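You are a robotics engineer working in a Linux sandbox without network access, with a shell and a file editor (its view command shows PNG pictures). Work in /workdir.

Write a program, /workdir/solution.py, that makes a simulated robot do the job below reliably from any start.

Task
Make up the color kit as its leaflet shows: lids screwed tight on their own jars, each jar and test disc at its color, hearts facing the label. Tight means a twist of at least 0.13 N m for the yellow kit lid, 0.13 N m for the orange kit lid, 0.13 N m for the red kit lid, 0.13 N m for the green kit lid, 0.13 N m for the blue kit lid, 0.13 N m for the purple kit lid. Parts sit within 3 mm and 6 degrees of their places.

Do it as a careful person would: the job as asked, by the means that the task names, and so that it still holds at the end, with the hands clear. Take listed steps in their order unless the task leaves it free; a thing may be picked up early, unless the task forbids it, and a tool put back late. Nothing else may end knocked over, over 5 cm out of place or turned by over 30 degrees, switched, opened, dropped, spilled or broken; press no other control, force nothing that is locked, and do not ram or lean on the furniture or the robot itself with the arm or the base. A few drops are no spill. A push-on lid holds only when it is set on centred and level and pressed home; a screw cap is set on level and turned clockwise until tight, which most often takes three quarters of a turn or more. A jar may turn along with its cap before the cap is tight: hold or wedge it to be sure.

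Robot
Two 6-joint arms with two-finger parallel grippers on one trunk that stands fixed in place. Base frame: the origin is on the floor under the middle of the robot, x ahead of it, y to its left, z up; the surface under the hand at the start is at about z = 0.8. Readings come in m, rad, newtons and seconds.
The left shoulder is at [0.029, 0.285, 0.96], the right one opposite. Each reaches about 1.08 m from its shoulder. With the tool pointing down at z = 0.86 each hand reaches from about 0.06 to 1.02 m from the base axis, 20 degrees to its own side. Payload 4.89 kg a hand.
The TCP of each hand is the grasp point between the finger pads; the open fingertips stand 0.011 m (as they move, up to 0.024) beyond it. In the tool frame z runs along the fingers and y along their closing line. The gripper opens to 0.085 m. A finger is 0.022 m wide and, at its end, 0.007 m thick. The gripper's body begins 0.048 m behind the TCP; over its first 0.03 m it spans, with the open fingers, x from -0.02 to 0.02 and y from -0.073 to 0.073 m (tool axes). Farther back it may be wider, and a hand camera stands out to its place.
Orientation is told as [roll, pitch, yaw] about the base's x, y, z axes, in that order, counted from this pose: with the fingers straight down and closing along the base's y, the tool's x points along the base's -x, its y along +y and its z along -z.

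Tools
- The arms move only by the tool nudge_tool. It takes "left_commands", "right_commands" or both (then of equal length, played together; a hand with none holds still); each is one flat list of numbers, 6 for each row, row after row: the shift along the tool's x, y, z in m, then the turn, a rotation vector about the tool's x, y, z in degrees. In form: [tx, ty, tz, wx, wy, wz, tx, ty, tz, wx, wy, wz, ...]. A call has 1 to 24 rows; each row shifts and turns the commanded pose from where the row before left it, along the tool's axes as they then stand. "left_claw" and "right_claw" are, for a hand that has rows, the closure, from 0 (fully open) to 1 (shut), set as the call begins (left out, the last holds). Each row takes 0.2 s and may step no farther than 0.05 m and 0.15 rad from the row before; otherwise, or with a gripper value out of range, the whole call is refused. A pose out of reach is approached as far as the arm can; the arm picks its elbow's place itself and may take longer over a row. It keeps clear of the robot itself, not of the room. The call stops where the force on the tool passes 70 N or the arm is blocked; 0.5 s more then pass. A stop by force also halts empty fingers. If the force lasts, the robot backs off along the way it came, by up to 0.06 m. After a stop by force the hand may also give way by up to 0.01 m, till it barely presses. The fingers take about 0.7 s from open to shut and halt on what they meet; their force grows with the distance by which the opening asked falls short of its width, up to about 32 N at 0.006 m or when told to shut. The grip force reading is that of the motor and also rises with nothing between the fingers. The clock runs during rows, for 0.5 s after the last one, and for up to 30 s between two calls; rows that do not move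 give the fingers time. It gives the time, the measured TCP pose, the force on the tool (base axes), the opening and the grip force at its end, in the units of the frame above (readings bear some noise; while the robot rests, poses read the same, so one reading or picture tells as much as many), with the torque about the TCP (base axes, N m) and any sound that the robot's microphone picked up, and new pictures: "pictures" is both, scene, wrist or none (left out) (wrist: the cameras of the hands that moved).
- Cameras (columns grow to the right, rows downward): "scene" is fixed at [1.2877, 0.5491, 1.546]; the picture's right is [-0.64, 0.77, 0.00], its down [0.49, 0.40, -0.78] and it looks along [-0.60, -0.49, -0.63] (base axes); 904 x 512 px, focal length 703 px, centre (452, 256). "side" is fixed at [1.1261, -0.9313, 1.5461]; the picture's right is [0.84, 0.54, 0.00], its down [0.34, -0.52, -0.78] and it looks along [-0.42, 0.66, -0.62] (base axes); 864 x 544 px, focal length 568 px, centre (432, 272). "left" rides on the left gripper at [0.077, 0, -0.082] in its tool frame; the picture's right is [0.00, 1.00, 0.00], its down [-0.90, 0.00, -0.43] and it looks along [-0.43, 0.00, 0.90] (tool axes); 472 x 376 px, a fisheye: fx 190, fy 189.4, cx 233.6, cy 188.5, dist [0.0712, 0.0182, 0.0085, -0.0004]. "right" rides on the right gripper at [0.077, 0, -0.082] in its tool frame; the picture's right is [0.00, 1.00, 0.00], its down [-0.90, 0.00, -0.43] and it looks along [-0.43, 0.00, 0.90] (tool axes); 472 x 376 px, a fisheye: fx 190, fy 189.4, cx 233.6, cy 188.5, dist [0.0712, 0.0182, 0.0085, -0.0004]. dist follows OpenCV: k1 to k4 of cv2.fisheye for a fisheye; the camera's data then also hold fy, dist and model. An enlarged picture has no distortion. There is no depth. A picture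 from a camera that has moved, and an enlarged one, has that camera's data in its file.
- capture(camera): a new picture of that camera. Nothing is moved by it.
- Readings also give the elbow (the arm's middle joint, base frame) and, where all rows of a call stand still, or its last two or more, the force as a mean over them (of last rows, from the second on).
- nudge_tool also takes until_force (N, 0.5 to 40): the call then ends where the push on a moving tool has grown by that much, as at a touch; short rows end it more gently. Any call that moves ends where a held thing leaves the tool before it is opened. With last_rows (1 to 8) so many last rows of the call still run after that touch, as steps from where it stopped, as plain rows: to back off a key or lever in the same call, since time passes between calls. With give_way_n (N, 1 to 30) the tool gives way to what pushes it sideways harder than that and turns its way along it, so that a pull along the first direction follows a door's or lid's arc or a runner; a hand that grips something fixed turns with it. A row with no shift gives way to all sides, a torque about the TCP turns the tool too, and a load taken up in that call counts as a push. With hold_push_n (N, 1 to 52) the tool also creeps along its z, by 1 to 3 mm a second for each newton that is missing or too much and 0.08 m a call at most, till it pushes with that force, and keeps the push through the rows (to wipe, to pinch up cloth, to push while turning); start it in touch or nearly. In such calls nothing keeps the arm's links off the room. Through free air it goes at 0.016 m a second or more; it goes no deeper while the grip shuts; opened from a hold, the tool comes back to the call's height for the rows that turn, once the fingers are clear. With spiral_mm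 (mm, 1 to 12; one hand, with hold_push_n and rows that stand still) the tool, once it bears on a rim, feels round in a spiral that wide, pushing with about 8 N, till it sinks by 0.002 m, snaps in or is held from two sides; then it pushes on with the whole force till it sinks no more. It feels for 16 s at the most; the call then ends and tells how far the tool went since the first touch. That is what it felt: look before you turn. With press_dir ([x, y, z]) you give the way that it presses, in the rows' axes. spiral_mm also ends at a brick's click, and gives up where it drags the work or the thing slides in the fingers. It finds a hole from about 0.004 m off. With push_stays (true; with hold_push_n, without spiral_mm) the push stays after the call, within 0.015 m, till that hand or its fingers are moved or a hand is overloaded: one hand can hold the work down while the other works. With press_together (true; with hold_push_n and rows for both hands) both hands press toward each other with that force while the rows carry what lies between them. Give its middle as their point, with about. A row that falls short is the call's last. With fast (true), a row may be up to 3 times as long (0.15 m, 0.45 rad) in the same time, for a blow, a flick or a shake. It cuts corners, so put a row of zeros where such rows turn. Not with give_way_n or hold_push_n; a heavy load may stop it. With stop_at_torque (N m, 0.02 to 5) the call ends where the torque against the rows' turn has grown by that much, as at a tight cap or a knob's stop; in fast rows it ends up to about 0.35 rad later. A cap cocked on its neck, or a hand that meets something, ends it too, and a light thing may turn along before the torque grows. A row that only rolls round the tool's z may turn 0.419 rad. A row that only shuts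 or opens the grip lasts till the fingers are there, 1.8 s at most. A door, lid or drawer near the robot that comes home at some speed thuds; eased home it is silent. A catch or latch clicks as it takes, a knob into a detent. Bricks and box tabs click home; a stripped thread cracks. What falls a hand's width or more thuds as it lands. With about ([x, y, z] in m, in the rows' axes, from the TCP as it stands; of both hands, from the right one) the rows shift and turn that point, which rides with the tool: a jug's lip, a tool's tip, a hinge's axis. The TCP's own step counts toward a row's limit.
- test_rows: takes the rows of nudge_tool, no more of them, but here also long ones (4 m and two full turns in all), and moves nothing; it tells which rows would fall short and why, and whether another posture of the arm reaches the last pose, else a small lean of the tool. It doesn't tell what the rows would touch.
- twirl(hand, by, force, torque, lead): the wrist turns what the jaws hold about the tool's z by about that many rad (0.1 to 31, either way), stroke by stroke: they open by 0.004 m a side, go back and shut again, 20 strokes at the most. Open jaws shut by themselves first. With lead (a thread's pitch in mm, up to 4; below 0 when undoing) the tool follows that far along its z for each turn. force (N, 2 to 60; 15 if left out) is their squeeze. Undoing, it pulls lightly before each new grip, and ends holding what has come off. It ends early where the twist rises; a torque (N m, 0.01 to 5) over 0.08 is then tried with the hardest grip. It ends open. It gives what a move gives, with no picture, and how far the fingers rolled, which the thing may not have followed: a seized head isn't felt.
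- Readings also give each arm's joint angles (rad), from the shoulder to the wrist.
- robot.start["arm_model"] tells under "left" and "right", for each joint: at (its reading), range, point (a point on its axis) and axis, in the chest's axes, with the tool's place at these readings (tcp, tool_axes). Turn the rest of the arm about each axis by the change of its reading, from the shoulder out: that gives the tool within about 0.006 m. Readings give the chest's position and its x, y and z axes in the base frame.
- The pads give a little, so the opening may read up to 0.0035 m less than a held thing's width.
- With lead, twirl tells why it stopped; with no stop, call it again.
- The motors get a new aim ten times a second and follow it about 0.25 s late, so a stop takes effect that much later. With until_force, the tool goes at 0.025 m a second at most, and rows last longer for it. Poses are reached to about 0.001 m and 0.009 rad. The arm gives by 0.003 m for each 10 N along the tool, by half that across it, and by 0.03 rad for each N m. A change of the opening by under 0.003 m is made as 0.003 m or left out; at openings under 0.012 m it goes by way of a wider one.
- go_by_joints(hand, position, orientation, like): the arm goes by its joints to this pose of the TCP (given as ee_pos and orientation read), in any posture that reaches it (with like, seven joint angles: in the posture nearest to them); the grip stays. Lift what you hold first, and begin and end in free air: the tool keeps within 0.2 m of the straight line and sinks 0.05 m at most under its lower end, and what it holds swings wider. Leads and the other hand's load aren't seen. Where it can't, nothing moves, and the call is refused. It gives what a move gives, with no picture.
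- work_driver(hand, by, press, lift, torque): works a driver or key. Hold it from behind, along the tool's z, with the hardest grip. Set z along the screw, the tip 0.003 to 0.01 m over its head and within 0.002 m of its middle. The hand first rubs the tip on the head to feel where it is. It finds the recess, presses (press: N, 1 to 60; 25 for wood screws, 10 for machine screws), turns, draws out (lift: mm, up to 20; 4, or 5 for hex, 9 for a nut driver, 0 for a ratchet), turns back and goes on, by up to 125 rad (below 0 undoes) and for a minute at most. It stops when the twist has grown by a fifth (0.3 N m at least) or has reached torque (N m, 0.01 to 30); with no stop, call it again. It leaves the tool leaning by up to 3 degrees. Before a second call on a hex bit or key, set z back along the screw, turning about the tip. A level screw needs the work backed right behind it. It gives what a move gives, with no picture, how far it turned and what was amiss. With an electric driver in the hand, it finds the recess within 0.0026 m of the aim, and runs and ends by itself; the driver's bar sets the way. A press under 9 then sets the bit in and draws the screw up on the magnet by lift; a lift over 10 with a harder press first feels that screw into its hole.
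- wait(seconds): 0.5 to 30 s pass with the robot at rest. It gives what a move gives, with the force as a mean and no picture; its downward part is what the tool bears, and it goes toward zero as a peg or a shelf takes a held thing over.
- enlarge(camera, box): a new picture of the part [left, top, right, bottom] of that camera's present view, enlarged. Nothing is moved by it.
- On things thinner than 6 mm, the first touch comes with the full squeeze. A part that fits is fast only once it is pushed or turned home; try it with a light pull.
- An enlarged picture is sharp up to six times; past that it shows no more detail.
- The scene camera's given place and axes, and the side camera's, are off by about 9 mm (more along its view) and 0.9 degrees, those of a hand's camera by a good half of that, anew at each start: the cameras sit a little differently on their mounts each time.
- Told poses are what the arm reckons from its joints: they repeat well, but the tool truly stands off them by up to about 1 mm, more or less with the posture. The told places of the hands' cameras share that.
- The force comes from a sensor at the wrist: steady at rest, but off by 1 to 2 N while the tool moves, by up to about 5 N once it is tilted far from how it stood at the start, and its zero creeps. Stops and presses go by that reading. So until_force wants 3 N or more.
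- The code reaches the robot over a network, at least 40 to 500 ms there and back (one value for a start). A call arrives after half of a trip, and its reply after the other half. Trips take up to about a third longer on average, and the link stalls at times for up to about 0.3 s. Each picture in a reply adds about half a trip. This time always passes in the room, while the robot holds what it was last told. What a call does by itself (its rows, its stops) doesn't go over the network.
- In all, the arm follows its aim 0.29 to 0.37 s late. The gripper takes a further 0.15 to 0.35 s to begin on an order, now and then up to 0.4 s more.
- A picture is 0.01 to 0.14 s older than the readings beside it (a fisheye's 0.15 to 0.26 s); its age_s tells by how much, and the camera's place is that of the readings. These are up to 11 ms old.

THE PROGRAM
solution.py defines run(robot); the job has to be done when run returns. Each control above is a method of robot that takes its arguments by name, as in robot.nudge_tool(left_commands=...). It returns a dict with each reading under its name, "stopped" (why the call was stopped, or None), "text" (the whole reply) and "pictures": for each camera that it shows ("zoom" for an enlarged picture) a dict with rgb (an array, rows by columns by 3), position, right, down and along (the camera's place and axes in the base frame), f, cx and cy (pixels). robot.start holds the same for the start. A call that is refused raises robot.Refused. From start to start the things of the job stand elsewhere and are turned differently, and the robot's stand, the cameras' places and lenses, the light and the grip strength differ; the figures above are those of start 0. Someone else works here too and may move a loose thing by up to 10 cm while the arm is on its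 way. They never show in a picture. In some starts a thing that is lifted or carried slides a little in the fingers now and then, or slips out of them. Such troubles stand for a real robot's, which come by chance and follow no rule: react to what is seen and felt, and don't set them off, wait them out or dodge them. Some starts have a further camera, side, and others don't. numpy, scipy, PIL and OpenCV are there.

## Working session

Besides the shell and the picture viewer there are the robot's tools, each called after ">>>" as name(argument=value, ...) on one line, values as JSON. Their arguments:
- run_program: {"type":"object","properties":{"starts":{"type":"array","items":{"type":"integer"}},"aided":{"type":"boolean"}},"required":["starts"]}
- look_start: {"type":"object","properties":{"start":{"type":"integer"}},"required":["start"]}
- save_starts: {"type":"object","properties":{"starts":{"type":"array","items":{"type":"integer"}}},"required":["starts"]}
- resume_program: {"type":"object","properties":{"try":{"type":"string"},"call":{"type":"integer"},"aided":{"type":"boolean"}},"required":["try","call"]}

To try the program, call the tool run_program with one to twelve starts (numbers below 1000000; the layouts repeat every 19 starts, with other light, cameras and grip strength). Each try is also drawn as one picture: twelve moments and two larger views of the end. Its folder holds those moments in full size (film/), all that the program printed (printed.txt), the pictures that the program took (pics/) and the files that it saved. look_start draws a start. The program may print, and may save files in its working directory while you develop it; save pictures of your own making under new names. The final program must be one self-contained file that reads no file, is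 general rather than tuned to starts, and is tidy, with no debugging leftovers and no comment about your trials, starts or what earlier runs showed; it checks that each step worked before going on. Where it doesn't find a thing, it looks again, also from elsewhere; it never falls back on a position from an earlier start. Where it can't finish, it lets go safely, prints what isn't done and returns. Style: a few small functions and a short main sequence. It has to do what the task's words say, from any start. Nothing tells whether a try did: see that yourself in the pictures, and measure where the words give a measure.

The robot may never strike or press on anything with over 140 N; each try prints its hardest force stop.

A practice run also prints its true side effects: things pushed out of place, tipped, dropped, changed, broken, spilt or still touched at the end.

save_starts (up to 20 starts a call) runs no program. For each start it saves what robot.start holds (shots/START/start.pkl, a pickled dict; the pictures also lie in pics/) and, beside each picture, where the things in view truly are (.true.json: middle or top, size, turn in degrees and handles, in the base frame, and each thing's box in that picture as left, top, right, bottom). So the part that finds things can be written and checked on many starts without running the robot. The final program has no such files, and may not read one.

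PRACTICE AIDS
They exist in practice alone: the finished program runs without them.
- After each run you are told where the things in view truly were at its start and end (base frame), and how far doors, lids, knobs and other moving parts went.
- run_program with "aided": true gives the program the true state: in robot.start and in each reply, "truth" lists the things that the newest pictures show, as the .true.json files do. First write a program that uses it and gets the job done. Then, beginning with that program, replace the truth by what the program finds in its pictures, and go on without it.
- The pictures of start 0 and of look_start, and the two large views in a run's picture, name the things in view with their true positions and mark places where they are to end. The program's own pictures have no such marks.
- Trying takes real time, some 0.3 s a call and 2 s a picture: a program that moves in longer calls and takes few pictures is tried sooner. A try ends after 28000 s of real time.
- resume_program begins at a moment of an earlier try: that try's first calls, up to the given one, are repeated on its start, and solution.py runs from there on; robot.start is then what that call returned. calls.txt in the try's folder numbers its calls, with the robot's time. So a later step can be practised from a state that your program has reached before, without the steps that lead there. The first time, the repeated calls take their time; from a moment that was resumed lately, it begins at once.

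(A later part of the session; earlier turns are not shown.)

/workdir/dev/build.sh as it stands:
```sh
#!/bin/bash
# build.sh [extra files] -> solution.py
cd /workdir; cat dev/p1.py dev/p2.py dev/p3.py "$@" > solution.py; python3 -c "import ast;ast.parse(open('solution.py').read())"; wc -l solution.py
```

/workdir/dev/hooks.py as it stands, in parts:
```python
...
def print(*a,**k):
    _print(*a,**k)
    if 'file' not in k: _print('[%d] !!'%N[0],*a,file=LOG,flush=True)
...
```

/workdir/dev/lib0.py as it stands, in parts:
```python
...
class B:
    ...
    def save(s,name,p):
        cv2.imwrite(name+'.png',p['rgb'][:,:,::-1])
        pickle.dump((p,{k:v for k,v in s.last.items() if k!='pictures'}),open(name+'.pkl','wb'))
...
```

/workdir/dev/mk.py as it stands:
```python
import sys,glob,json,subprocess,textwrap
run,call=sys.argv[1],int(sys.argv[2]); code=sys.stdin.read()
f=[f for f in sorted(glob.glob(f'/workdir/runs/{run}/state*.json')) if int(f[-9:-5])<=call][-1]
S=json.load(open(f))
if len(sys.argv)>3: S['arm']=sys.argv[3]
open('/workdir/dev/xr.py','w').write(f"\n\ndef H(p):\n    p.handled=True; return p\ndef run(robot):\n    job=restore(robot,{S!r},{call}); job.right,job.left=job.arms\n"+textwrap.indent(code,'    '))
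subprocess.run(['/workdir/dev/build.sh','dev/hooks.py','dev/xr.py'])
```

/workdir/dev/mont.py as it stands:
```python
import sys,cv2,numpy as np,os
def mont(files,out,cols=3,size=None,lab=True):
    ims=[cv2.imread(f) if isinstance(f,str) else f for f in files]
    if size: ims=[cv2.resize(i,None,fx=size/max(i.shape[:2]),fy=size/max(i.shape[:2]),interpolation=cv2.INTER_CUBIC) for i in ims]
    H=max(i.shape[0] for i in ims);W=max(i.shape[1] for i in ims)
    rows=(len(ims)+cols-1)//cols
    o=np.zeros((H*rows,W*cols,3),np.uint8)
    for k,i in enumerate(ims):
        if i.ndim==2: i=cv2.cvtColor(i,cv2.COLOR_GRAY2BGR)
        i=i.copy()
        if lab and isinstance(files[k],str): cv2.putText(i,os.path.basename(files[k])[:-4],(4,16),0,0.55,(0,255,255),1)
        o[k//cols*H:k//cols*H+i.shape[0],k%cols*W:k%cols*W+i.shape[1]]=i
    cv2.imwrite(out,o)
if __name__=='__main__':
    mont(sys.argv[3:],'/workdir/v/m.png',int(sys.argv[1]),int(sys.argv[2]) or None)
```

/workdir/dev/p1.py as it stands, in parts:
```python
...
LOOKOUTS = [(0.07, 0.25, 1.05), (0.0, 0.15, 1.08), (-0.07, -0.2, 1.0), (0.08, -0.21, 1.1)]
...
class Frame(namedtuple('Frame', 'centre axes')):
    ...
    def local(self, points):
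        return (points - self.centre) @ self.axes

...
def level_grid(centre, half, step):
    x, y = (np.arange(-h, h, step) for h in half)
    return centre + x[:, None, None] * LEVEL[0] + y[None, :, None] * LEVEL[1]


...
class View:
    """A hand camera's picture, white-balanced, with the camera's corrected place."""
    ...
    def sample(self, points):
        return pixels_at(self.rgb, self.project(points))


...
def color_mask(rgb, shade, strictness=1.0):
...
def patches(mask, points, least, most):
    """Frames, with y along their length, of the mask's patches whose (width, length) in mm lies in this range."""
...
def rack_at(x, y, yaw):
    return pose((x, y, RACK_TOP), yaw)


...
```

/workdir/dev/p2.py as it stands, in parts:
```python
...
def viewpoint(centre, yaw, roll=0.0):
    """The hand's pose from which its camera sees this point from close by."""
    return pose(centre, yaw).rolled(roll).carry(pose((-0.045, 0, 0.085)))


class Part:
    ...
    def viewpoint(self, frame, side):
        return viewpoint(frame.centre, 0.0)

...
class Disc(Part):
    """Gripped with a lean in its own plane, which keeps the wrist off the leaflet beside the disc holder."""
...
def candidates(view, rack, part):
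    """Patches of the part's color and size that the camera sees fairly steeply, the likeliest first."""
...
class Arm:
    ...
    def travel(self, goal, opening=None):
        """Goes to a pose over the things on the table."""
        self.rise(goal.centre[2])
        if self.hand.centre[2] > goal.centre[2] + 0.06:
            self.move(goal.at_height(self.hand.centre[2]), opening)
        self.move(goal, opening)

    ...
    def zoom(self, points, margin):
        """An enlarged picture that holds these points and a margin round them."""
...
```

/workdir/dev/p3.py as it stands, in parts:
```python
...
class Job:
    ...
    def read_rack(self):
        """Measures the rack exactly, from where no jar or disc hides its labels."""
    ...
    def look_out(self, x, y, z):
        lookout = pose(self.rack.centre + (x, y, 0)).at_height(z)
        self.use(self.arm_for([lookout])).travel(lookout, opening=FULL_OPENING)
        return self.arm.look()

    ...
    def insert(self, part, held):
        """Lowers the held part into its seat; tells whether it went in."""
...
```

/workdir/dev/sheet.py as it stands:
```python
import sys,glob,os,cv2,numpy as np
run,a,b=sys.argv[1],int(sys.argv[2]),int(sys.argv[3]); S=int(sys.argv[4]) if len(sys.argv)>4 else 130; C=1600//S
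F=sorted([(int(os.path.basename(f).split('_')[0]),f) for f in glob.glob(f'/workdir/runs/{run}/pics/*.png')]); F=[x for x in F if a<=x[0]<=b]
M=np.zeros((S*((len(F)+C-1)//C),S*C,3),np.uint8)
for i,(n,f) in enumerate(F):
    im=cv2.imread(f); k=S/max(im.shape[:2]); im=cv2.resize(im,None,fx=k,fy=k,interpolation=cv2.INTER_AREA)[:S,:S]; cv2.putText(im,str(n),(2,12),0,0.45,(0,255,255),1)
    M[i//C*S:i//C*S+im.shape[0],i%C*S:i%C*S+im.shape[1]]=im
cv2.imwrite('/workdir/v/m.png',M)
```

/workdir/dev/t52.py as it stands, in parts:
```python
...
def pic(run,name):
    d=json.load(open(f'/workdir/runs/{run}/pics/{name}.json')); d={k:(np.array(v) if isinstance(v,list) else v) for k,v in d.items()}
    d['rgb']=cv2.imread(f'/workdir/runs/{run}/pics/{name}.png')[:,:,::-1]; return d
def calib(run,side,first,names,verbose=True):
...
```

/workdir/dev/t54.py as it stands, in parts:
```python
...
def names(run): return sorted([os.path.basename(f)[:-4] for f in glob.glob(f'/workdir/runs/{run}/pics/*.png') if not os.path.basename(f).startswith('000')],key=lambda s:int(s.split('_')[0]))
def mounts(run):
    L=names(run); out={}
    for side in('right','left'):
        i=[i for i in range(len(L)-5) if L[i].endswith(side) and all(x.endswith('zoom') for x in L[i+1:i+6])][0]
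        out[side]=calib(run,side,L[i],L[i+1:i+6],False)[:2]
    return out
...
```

View /workdir/v/m.png

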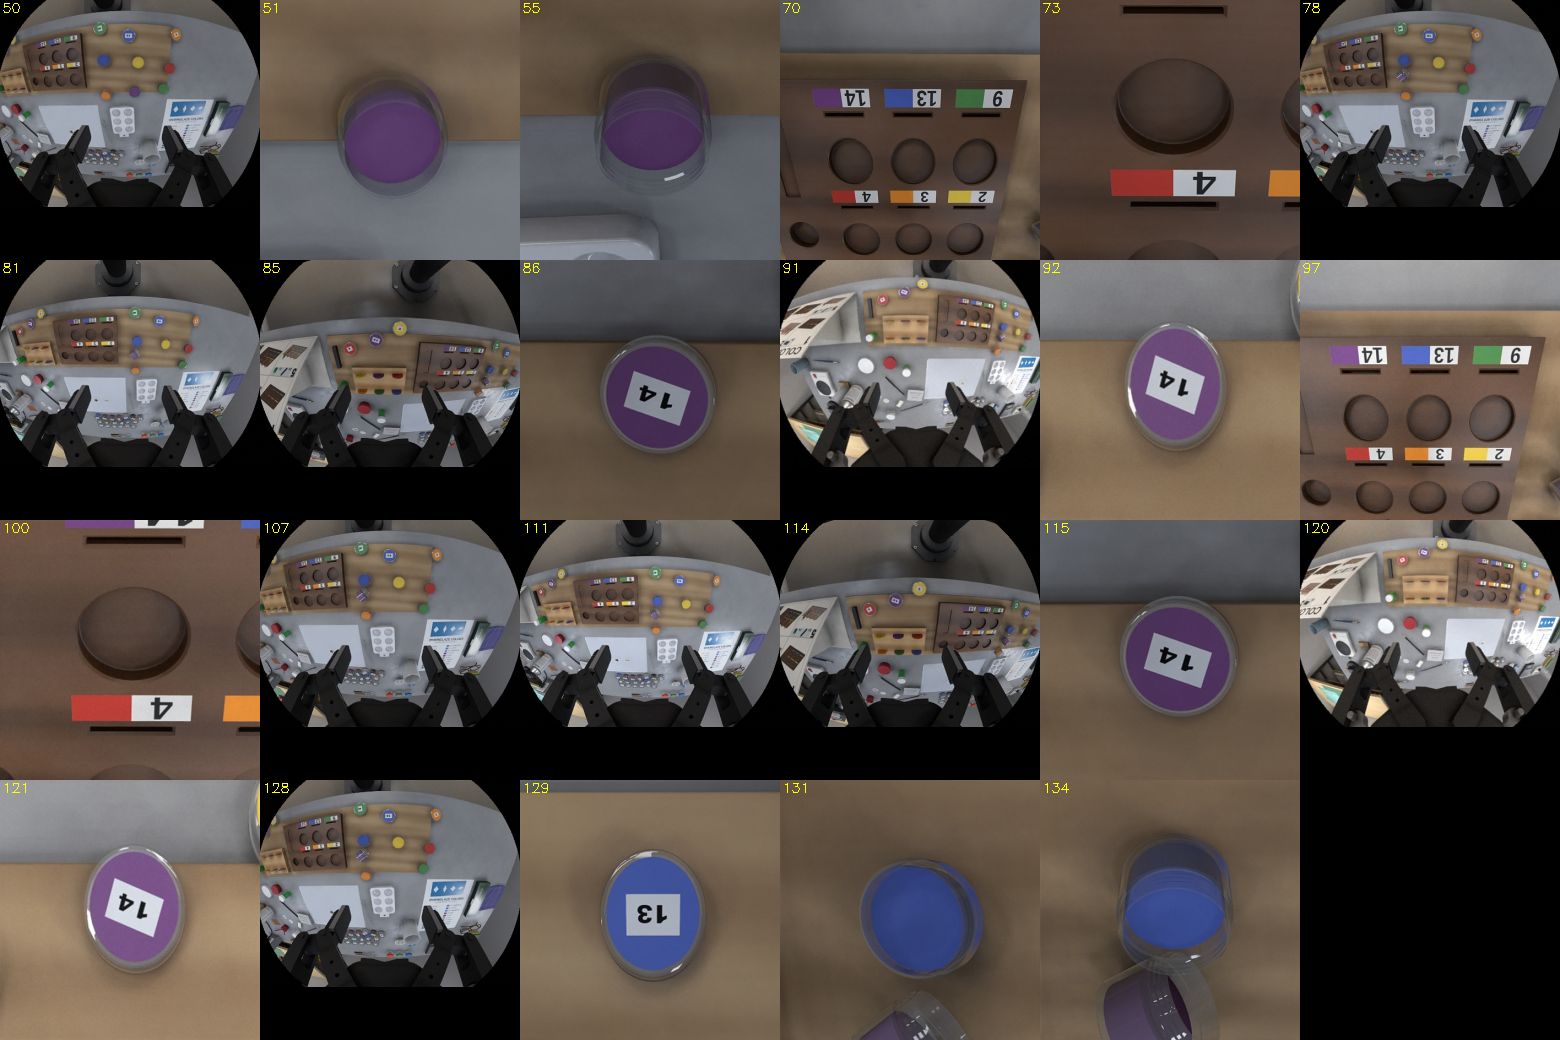

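```bash
cd /workdir; cat > dev/t58.py <<'E'
import numpy as np
# rack x y yaw; then per color (yellow..purple): jar x y, disc x y yaw; bottle x y; block x y yaw
D={57:"645 45 -93 703 126 665 127 -92 700 69 664 73 -93 698 14 660 18 -94 625 130 586 131 -92 622 73 584 77 -93 619 17 581 21 -94 690 -45 612 -41 -93",
59:"600 45 -92 657 127 618 130 -92 656 71 617 71 -91 654 15 615 18 -92 578 129 539 129 -91 577 73 540 73 -92 575 17 538 20 -91 647 -45 569 -43 -90",
62:"554 -10 -90 609 74 570 73 -89 609 18 570 20 -90 609 -38 572 -36 -90 530 74 492 73 -90 530 18 491 20 -90 530 -38 491 -39 -89 603 -98 525 -98 -90",
65:"695 -6 -91 750 77 714 79 -90 750 21 713 23 -90 749 -35 713 -33 -91 671 78 635 78 -91 671 22 634 25 -90 670 -34 633 -34 -91 742 -94 664 -92 -91",
66:"589 -57 -92 647 25 610 25 -92 644 -31 607 -28 -93 643 -87 604 -84 -93 568 28 532 30 -92 566 -28 528 -27 -93 564 -84 525 -81 -93 633 -147 555 -143 -92",
68:"640 -54 -92 697 27 661 30 -92 695 -29 659 -25 -91 693 -84 657 -82 -92 618 30 582 33 -92 616 -26 580 -25 -93 614 -82 578 -80 -92 685 -143 608 -140 -92",
70:"563 -36 -100 631 36 595 42 -100 622 -19 585 -13 -100 612 -74 575 -68 -100 554 50 517 58 -100 544 -5 508 3 -100 534 -60 498 -54 -100 595 -131 518 -117 -99",
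74:"541 -9 -91 597 73 558 73 -90 596 17 559 20 -91 594 -39 558 -36 -91 518 75 479 75 -90 517 19 478 22 -91 516 -37 477 -37 -90 587 -97 509 -96 -92",
75:"683 -28 -86 732 59 693 58 -87 736 2 699 2 -85 739 -52 703 -54 -85 654 53 614 52 -87 657 -2 620 -3 -86 661 -58 622 -59 -87 737 -113 658 -118 -85",
90:"538 17 -178 624 -34 624 5 -178 568 -36 568 2 -178 512 -39 512 0 -178 621 45 620 81 -179 565 42 562 79 -178 510 40 509 78 -177 453 -34 450 44 -178",
102:"613 -58 171 687 -126 691 -88 170 631 -116 639 -79 171 576 -107 583 -71 170 700 -48 707 -11 171 645 -38 652 -1 171 589 -29 597 8 170 518 -90 532 -13 171"}
P=[54+84j,54+28j,54-28j,-25+84j,-25+28j,-25-28j]
for s,t in D.items():
    v=list(map(float,t.split())); c=complex(v[0],v[1]); r=np.exp(1j*np.radians(v[2]+90)); L=lambda i:(complex(v[i],v[i+1])-c)/r
    j=[abs(L(3+5*k)-p) for k,p in enumerate(P)]; d=[abs(L(5+5*k)-p+37) for k,p in enumerate(P)]; y=[abs(v[7+5*k]-v[2]) for k in range(6)]+[abs(v[37]-v[2])]
    print(s,'jar %.1f disc %.1f bottle %.1f block %.1f yaw %d'%(max(j),max(d),abs(L(33)-(47.8-87.8j)),abs(L(35)-(-30-88.1j)),max(y)),np.round([L(5+5*k)-p+37 for k,p in enumerate(P)],1))
E
python3 dev/t58.py; python3 - <<'E'
from PIL import Image
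im=Image.open('/workdir/runs/029_start65/film.png'); im.crop((0,400,1280,1000)).save('/workdir/v/a.png')
E
ls runs/029_start90/pics/*_left.png runs/029_start90/pics/*_right.png | sed 's/.*pics.//' | sort -n | tr '\n' ' '
```

```text
57 jar 1.4 disc 1.9 bottle 1.9 block 1.6 yaw 1 [-1.3-1.1j  0.5+1.j  -0.6+1.8j -1.4-1.2j -0.6+0.8j -0.7+0.7j]
59 jar 1.3 disc 2.9 bottle 2.4 block 2.3 yaw 2 [-2. +1.6j -0.9-1.4j -1.1+1.5j -1.9-2.2j  1.1-2.1j  0.9+0.9j]
62 jar 1.0 disc 2.2 bottle 1.2 block 1.0 yaw 1 [-1.-1.j -1.+2.j  1.+2.j  0.-1.j -1.+2.j -1.-1.j]
65 jar 0.7 disc 2.0 bottle 1.0 block 1.7 yaw 1 [0.5+1.3j 0.5+1.3j 1.5+1.3j 0.5-1.1j 0.5+1.9j 0.5-1.1j]
66 jar 1.1 disc 2.2 bottle 0.9 block 1.4 yaw 1 [ 1.1-1.3j -0. +1.6j -1.1+1.5j  2. +1.j  -0. -0.1j -1.1+1.8j]
68 jar 1.1 disc 1.9 bottle 0.5 block 1.5 yaw 1 [1.1+0.7j 1. +1.6j 1. +0.6j 1. +0.9j 1. -1.1j 0.9-0.1j]
70 jar 1.5 disc 1.9 bottle 0.3 block 0.6 yaw 1 [1. -1.6j 0.7-1.5j 0.4-1.4j 0.4+0.6j 1.1+0.9j 1.1-1.j ]
74 jar 1.2 disc 2.4 bottle 0.7 block 0.7 yaw 1 [-1.4-1.7j  0.5+1.3j  0.5+1.3j -1.5-1.1j -1.5+1.9j -1.5-1.1j]
75 jar 2.1 disc 1.7 bottle 0.8 block 1.2 yaw 1 [-1. +1.1j  1.1+0.8j  1.1+0.7j -1.3+0.6j  0.9+1.3j -1. +1.3j]
90 jar 1.3 disc 2.5 bottle 1.1 block 1.1 yaw 1 [-2. +1.5j -1. +1.5j -0.9+1.4j  0.9+0.2j  0.9-1.9j  0. +1.1j]
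102 jar 1.6 disc 2.3 bottle 1.7 block 2.1 yaw 1 [ 0.4-2.3j -0.3+1.j   0.5+0.4j  0.9+1.5j -0.4+1.6j -0.7+1.9j]
000_left.png 000_right.png 002_right.png 024_left.png 026_left.png 050_left.png 081_left.png 110_left.png 138_left.png 165_left.png 192_left.png 218_left.png 222_left.png 225_left.png 277_left.png 281_right.png 286_left.png 337_left.png 388_left.png 390_left.png 392_left.png 442_left.png 447_right.png 453_left.png 502_left.png 551_left.png 553_left.png 555_left.png 581_left.png 586_right.png 617_right.png 622_left.png 645_left.png 649_right.png 654_left.png 656_left.png 659_left.png 664_right.png 669_left.png 671_left.png 674_left.png 678_right.png 683_left.png 685_left.png 688_left.png 711_left.png 736_left.png 741_right.png 777_right.png 867_right.png 872_left.png 875_left.png 877_left.png 882_right.png 887_left.png 891_left.png 893_left.png 
```

View /workdir/v/a.png

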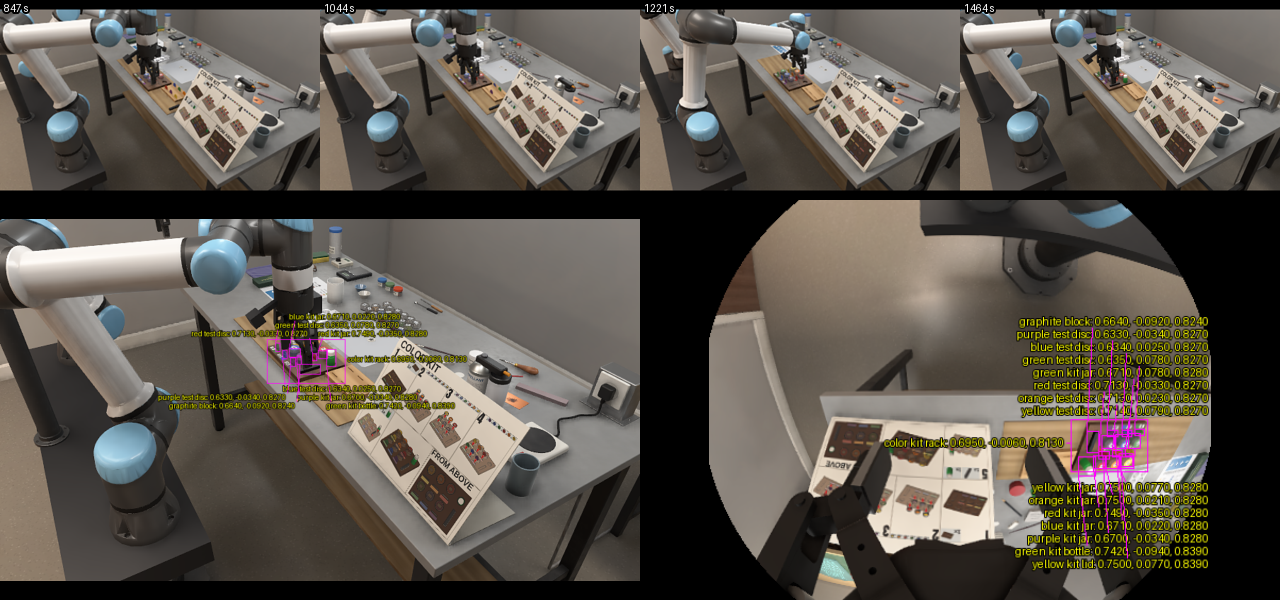

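```bash
cd /workdir; python3 dev/sheet.py 029_start90 640 712 200; cp v/m.png v/a.png; python3 dev/sheet.py 029_start90 860 1000 200
```

```text
(no output)
```

View /workdir/v/a.png

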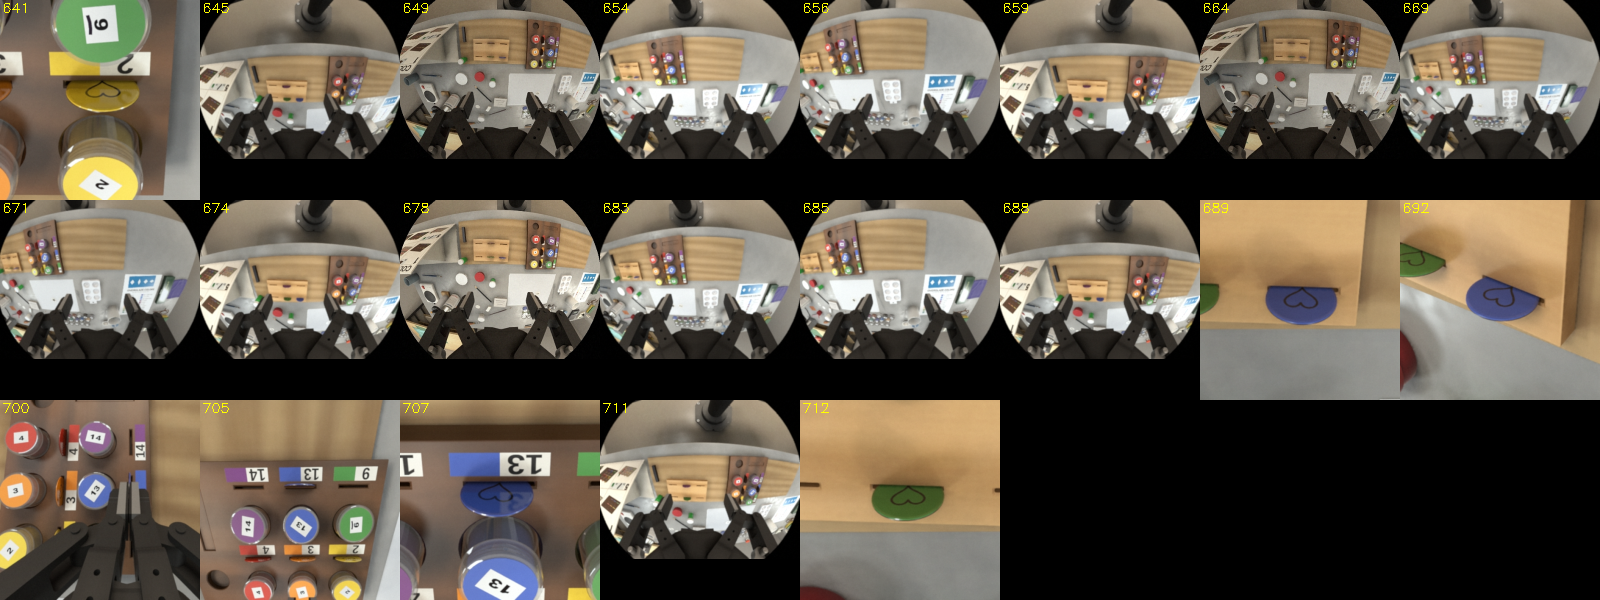

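View /workdir/v/m.png

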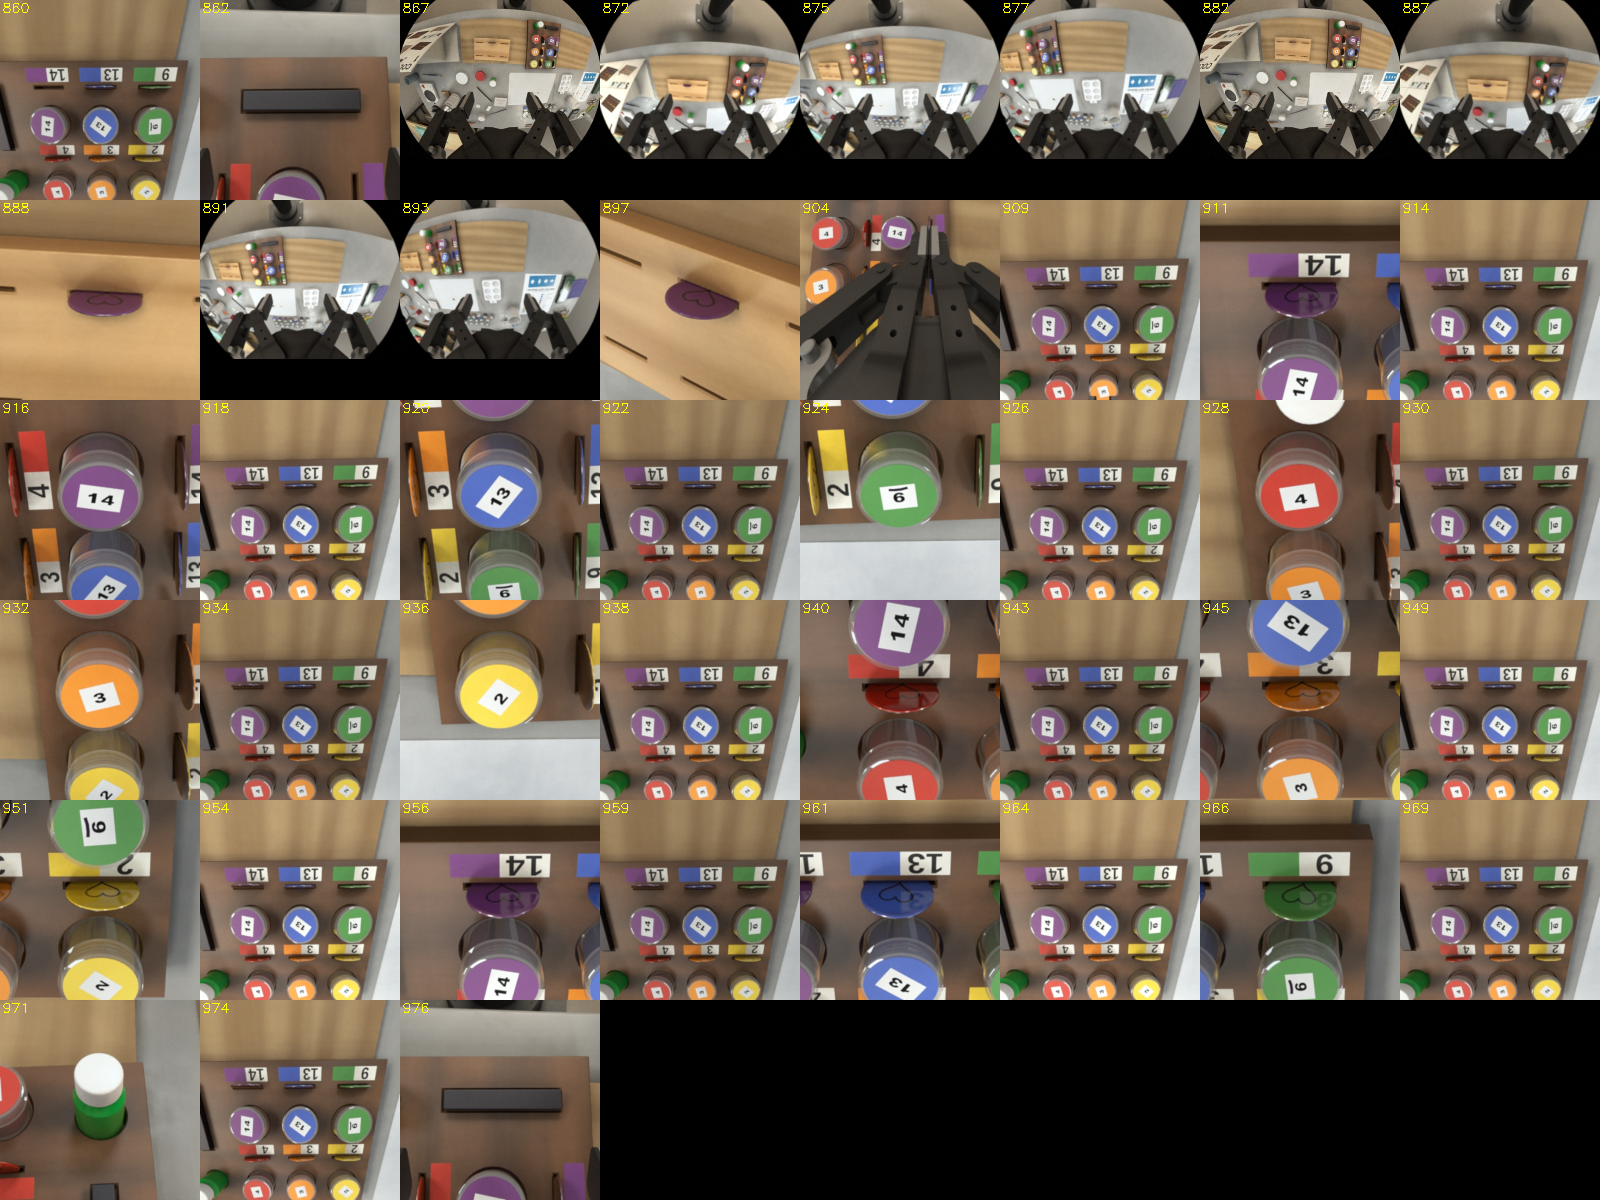

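```bash
cd /workdir; cat dev/t54.py | head -30; cat dev/t2.py | head -20
```

```text
from t52 import *
import glob,os
def names(run): return sorted([os.path.basename(f)[:-4] for f in glob.glob(f'/workdir/runs/{run}/pics/*.png') if not os.path.basename(f).startswith('000')],key=lambda s:int(s.split('_')[0]))
def mounts(run):
    L=names(run); out={}
    for side in('right','left'):
        i=[i for i in range(len(L)-5) if L[i].endswith(side) and all(x.endswith('zoom') for x in L[i+1:i+6])][0]
        out[side]=calib(run,side,L[i],L[i+1:i+6],False)[:2]
    return out
if __name__=='__main__':
    run='025_start40'; M=mounts(run); L={int(n.split('_')[0]):n for n in names(run)}; print(L[417])
    side=L[417].split('_')[1]; V=lambda n:View(pic(run,L[n]),*M[side])
    v=V(408); rack=spot_rack(v) or rack_at(0.595,0.05,0); rack=fit_rack(v,rack,read_labels(v,rack)); print(rack.centre)
    look=V(417); part=Lid('red'); 
    for c in candidates(look,rack,part): print(c.centre)
    f,s=best_fit(fit_part(V(421),part,candidates(look,rack,part)[0].at_height(0.81),part.spread)); print(f.centre,s)
    obs=clutter(look,rack,f); snags=[]
    pts=level_grid(f.at_height(0.812).centre,(0.09,0.09),0.00025); im=np.ascontiguousarray((look.sample(pts)[:,:,::-1]*255).astype(np.uint8))
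    px=lambda p:(int((p[1]-f.centre[1]+0.09)/0.00025),int((p[0]-f.centre[0]+0.09)/0.00025))
    for o in obs: cv2.circle(im,px(o),2,(255,0,255),-1)
    for k in range(5):
        g=best_grasp([s.carry(part.grips[0]) for s in part.stances(f,-1)],obs+snags); snags+=list(fingers(g)); print(np.degrees(g.yaw).round())
        for s in(-1,1):
            P=[px(p) for p in g.point([(x,s*y,-0.02) for x,y in((-.011,.0265),(.011,.0265),(.011,.034),(-.011,.034))])]
            cv2.polylines(im,[np.array(P)],True,(0,255,255),1); cv2.putText(im,str(k+1),P[2],0,0.5,(255,255,255),1)
    cv2.imwrite('/workdir/v/m.png',im)
import sys,pickle; sys.path.insert(0,'/workdir/dev')
src=''.join(open(f'/workdir/dev/{n}.py').read() for n in('p1','p2','p3')); exec(src)
np.set_printoptions(suppress=True,linewidth=200)
def load(f):
    d=pickle.load(open(f,'rb'))
    if 'rgb' not in d['pic']: d['pic']['rgb']=cv2.imread(f[:-3]+'png')[:,:,::-1]
    v=View(d['pic'],d['gains'],d['mount']); v.d=d; return v
if __name__=='__main__':
  for f in ('011_start6/lsurvey','011_start6/rsurvey','011_start10/rsurvey','011_start10/lsurvey'):
    v=load(f'/workdir/runs/{f}.pkl'); r=spot_rack(v); print(f,r.centre)
    for part in [Jar(c) for c in HUES]+[Disc('red'),Disc('green'),Block('graphite'),Bottle('green')]:
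        print('  ',part,[((p.centre-r.centre)[:2]*1000).round().astype(int).tolist() for p in candidates(v,r,part)])
```

```bash
cd /workdir/dev; cat > t59.py <<'E'
from t54 import *
run='029_start90'; L={int(n.split('_')[0]):n for n in names(run)}
M={'right':calib(run,'right',L[2],[L[k] for k in sorted(L) if 2<k<24][:5],False)[:2],'left':calib(run,'left',L[26],[L[k] for k in sorted(L) if 26<k<50][:5],False)[:2]}
rack=rack_at(0.538,0.017,np.radians(-88)); part=Disc('purple'); ims=[]
for n in (645,649,659,664,674,867,872,887):
    v=View(pic(run,L[n]),*M[L[n].split('_')[1]])
    pts=level_grid(np.array([0.55,-0.235,0.831]),(0.04,0.04),0.001); rgb=v.sample(pts)
    out=[]
    for sh in (part.shade,(270,355,0.25,0.12),(270,365,0.2,0.12)):
        out.append([(1000*np.ptp(p.local(pts[color_mask(rgb,sh,0.8)])[:,:2],axis=0)).round().tolist() for p in patches(color_mask(rgb,sh,0.8),pts,0,99)])
    hsv=cv2.cvtColor(rgb,cv2.COLOR_RGB2HSV); k=np.unravel_index(hsv[...,2].argmin(),hsv.shape[:2])
    print(n,v.eye.centre.round(3),len(candidates(v,rack,part)),out,hsv[k].round(2)); ims.append(cv2.resize(rgb,None,fx=2.5,fy=2.5))
cv2.imwrite('/workdir/v/m.png',(np.hstack(ims)[:,:,::-1]*255).astype(np.uint8))
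E
python3 t59.py
cd /workdir; python3 - <<'E'
import sys,json; sys.path.insert(0,'dev')
from t54 import *
M=mounts('029_start63')
json.dump(dict(part='x',rack=[0.527,-0.05,0.0],arm='left',arms={s:[M[s][0].tolist(),M[s][1].tolist()] for s in M}),open('runs/029_start63/state0001.json','w')); print(M)
E
python3 dev/mk.py 029_start63 57 left <<'E'
job.read_rack(); arm=job.arm
v=job.look_out(*LOOKOUTS[0]); t=LAST['purple kit jar']; print(t); c=np.array(t['centre'])
arm.zoom(c,0.04)
for yaw in (0,0.9,-0.9,1.8,-1.8):
    arm.travel(viewpoint(c,yaw),opening=0.07); arm.zoom(c,0.045)
E
```

```text
645 [ 0.382 -0.18   1.09 ] 0 [[[5.0, 18.0]], [[7.0, 22.0]], [[8.0, 24.0]]] [69.79  0.55  0.26]
649 [ 0.537 -0.195  1.188] 0 [[], [], []] [21.5   0.57  0.26]
659 [ 0.384 -0.18   1.092] 0 [[[5.0, 19.0]], [[7.0, 22.0]], [[8.0, 24.0]]] [75.46  0.53  0.31]
664 [ 0.538 -0.197  1.188] 0 [[], [], []] [29.18  0.8   0.23]
674 [ 0.384 -0.181  1.091] 0 [[[5.0, 19.0]], [[7.0, 22.0]], [[9.0, 24.0]]] [73.52  0.55  0.29]
867 [ 0.54  -0.197  1.188] 0 [[], [], []] [26.25  0.55  0.3 ]
872 [ 0.387 -0.182  1.091] 0 [[[5.0, 18.0]], [[7.0, 21.0]], [[8.0, 24.0]]] [342.87   0.41   0.36]
887 [ 0.387 -0.182  1.09 ] 0 [[[5.0, 19.0]], [[7.0, 22.0]], [[9.0, 24.0]]] [344.15   0.44   0.32]
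{'right': (array([1.0152944, 1.0060666, 0.9793891], dtype=float32), array([-0.00572506, -0.00099425, -0.01643464,  0.00291315, -0.0038006 , -0.0002734 ])), 'left': (array([1.0384917, 1.0086365, 0.9551975], dtype=float32), array([ 0.00256692, -0.00406659,  0.00045051, -0.00507819,  0.00133639, -0.00246414]))}
1232 solution.py
```

>>> resume_program(try="029_start63", call=57, aided=true)

```text
start 63: the program ran to its end; ended at 128 s after 20 calls; force stops 0; side effects: none; picture: runs/030_start63/film.png
truly, at the start (base frame, m): color kit rack middle [0.527, -0.05, 0.813], turned -90.0 degrees; yellow kit jar middle [0.535, 0.23, 0.82], turned 127.0 degrees; yellow test disc middle [0.538, -0.333, 0.826], turned -90.0 degrees; orange kit jar middle [0.637, 0.13, 0.819], turned -96.0 degrees; orange test disc middle [0.598, -0.333, 0.826], turned -90.0 degrees; red kit jar middle [0.548, 0.325, 0.82], turned 156.0 degrees; red test disc middle [0.538, -0.223, 0.826], turned -90.0 degrees; green kit jar middle [0.613, 0.312, 0.82], turned 93.0 degrees; green test disc middle [0.598, -0.278, 0.826], turned -90.0 degrees; blue kit jar middle [0.527, 0.131, 0.82], turned -90.0 degrees; blue test disc middle [0.598, -0.223, 0.826], turned -90.0 degrees; purple kit jar middle [0.625, 0.222, 0.82], turned -163.0 degrees; purple test disc middle [0.538, -0.278, 0.826], turned -90.0 degrees; green kit bottle middle [0.587, -0.398, 0.834], turned -90.0 degrees; graphite block middle [0.487, -0.402, 0.812], turned -87.0 degrees; yellow kit lid middle [0.409, -0.221, 0.808], turned 80.0 degrees
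truly, at the end (base frame, m): color kit rack middle [0.527, -0.05, 0.813], turned -90.0 degrees; yellow kit jar middle [0.535, 0.23, 0.82], turned 127.0 degrees; yellow test disc middle [0.538, -0.333, 0.826], turned -90.0 degrees; orange kit jar middle [0.638, 0.129, 0.819], turned -95.0 degrees; orange test disc middle [0.598, -0.333, 0.826], turned -90.0 degrees; red kit jar middle [0.548, 0.325, 0.82], turned 156.0 degrees; red test disc middle [0.538, -0.223, 0.826], turned -90.0 degrees; green kit jar middle [0.613, 0.312, 0.82], turned 93.0 degrees; green test disc middle [0.598, -0.278, 0.826], turned -90.0 degrees; blue kit jar middle [0.527, 0.131, 0.82], turned -90.0 degrees; blue test disc middle [0.598, -0.223, 0.826], turned -90.0 degrees; purple kit jar middle [0.57, 0.126, 0.824], turned -148.0 degrees; purple test disc middle [0.538, -0.278, 0.826], turned -90.0 degrees; green kit bottle middle [0.587, -0.398, 0.834], turned -90.0 degrees; graphite block middle [0.487, -0.402, 0.812], turned -87.0 degrees; yellow kit lid middle [0.409, -0.221, 0.808], turned 80.0 degrees
{'name': 'purple kit jar', 'centre': [0.57, 0.126, 0.824], 'size': [0.037, 0.037, 0.028], 'yaw': -148.0, 'tilt': 88, 'foot_top_z': [0.798, 0.851]}
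```

```bash
cd /workdir; ls runs/030_start63/p0*.png; python3 dev/mont.py 4 400 $(ls runs/030_start63/p0*.png | tail -7)
```

```text
runs/030_start63/p0062.png
runs/030_start63/p0065.png
runs/030_start63/p0066.png
runs/030_start63/p0069.png
runs/030_start63/p0071.png
runs/030_start63/p0073.png
runs/030_start63/p0075.png
runs/030_start63/p0077.png
```

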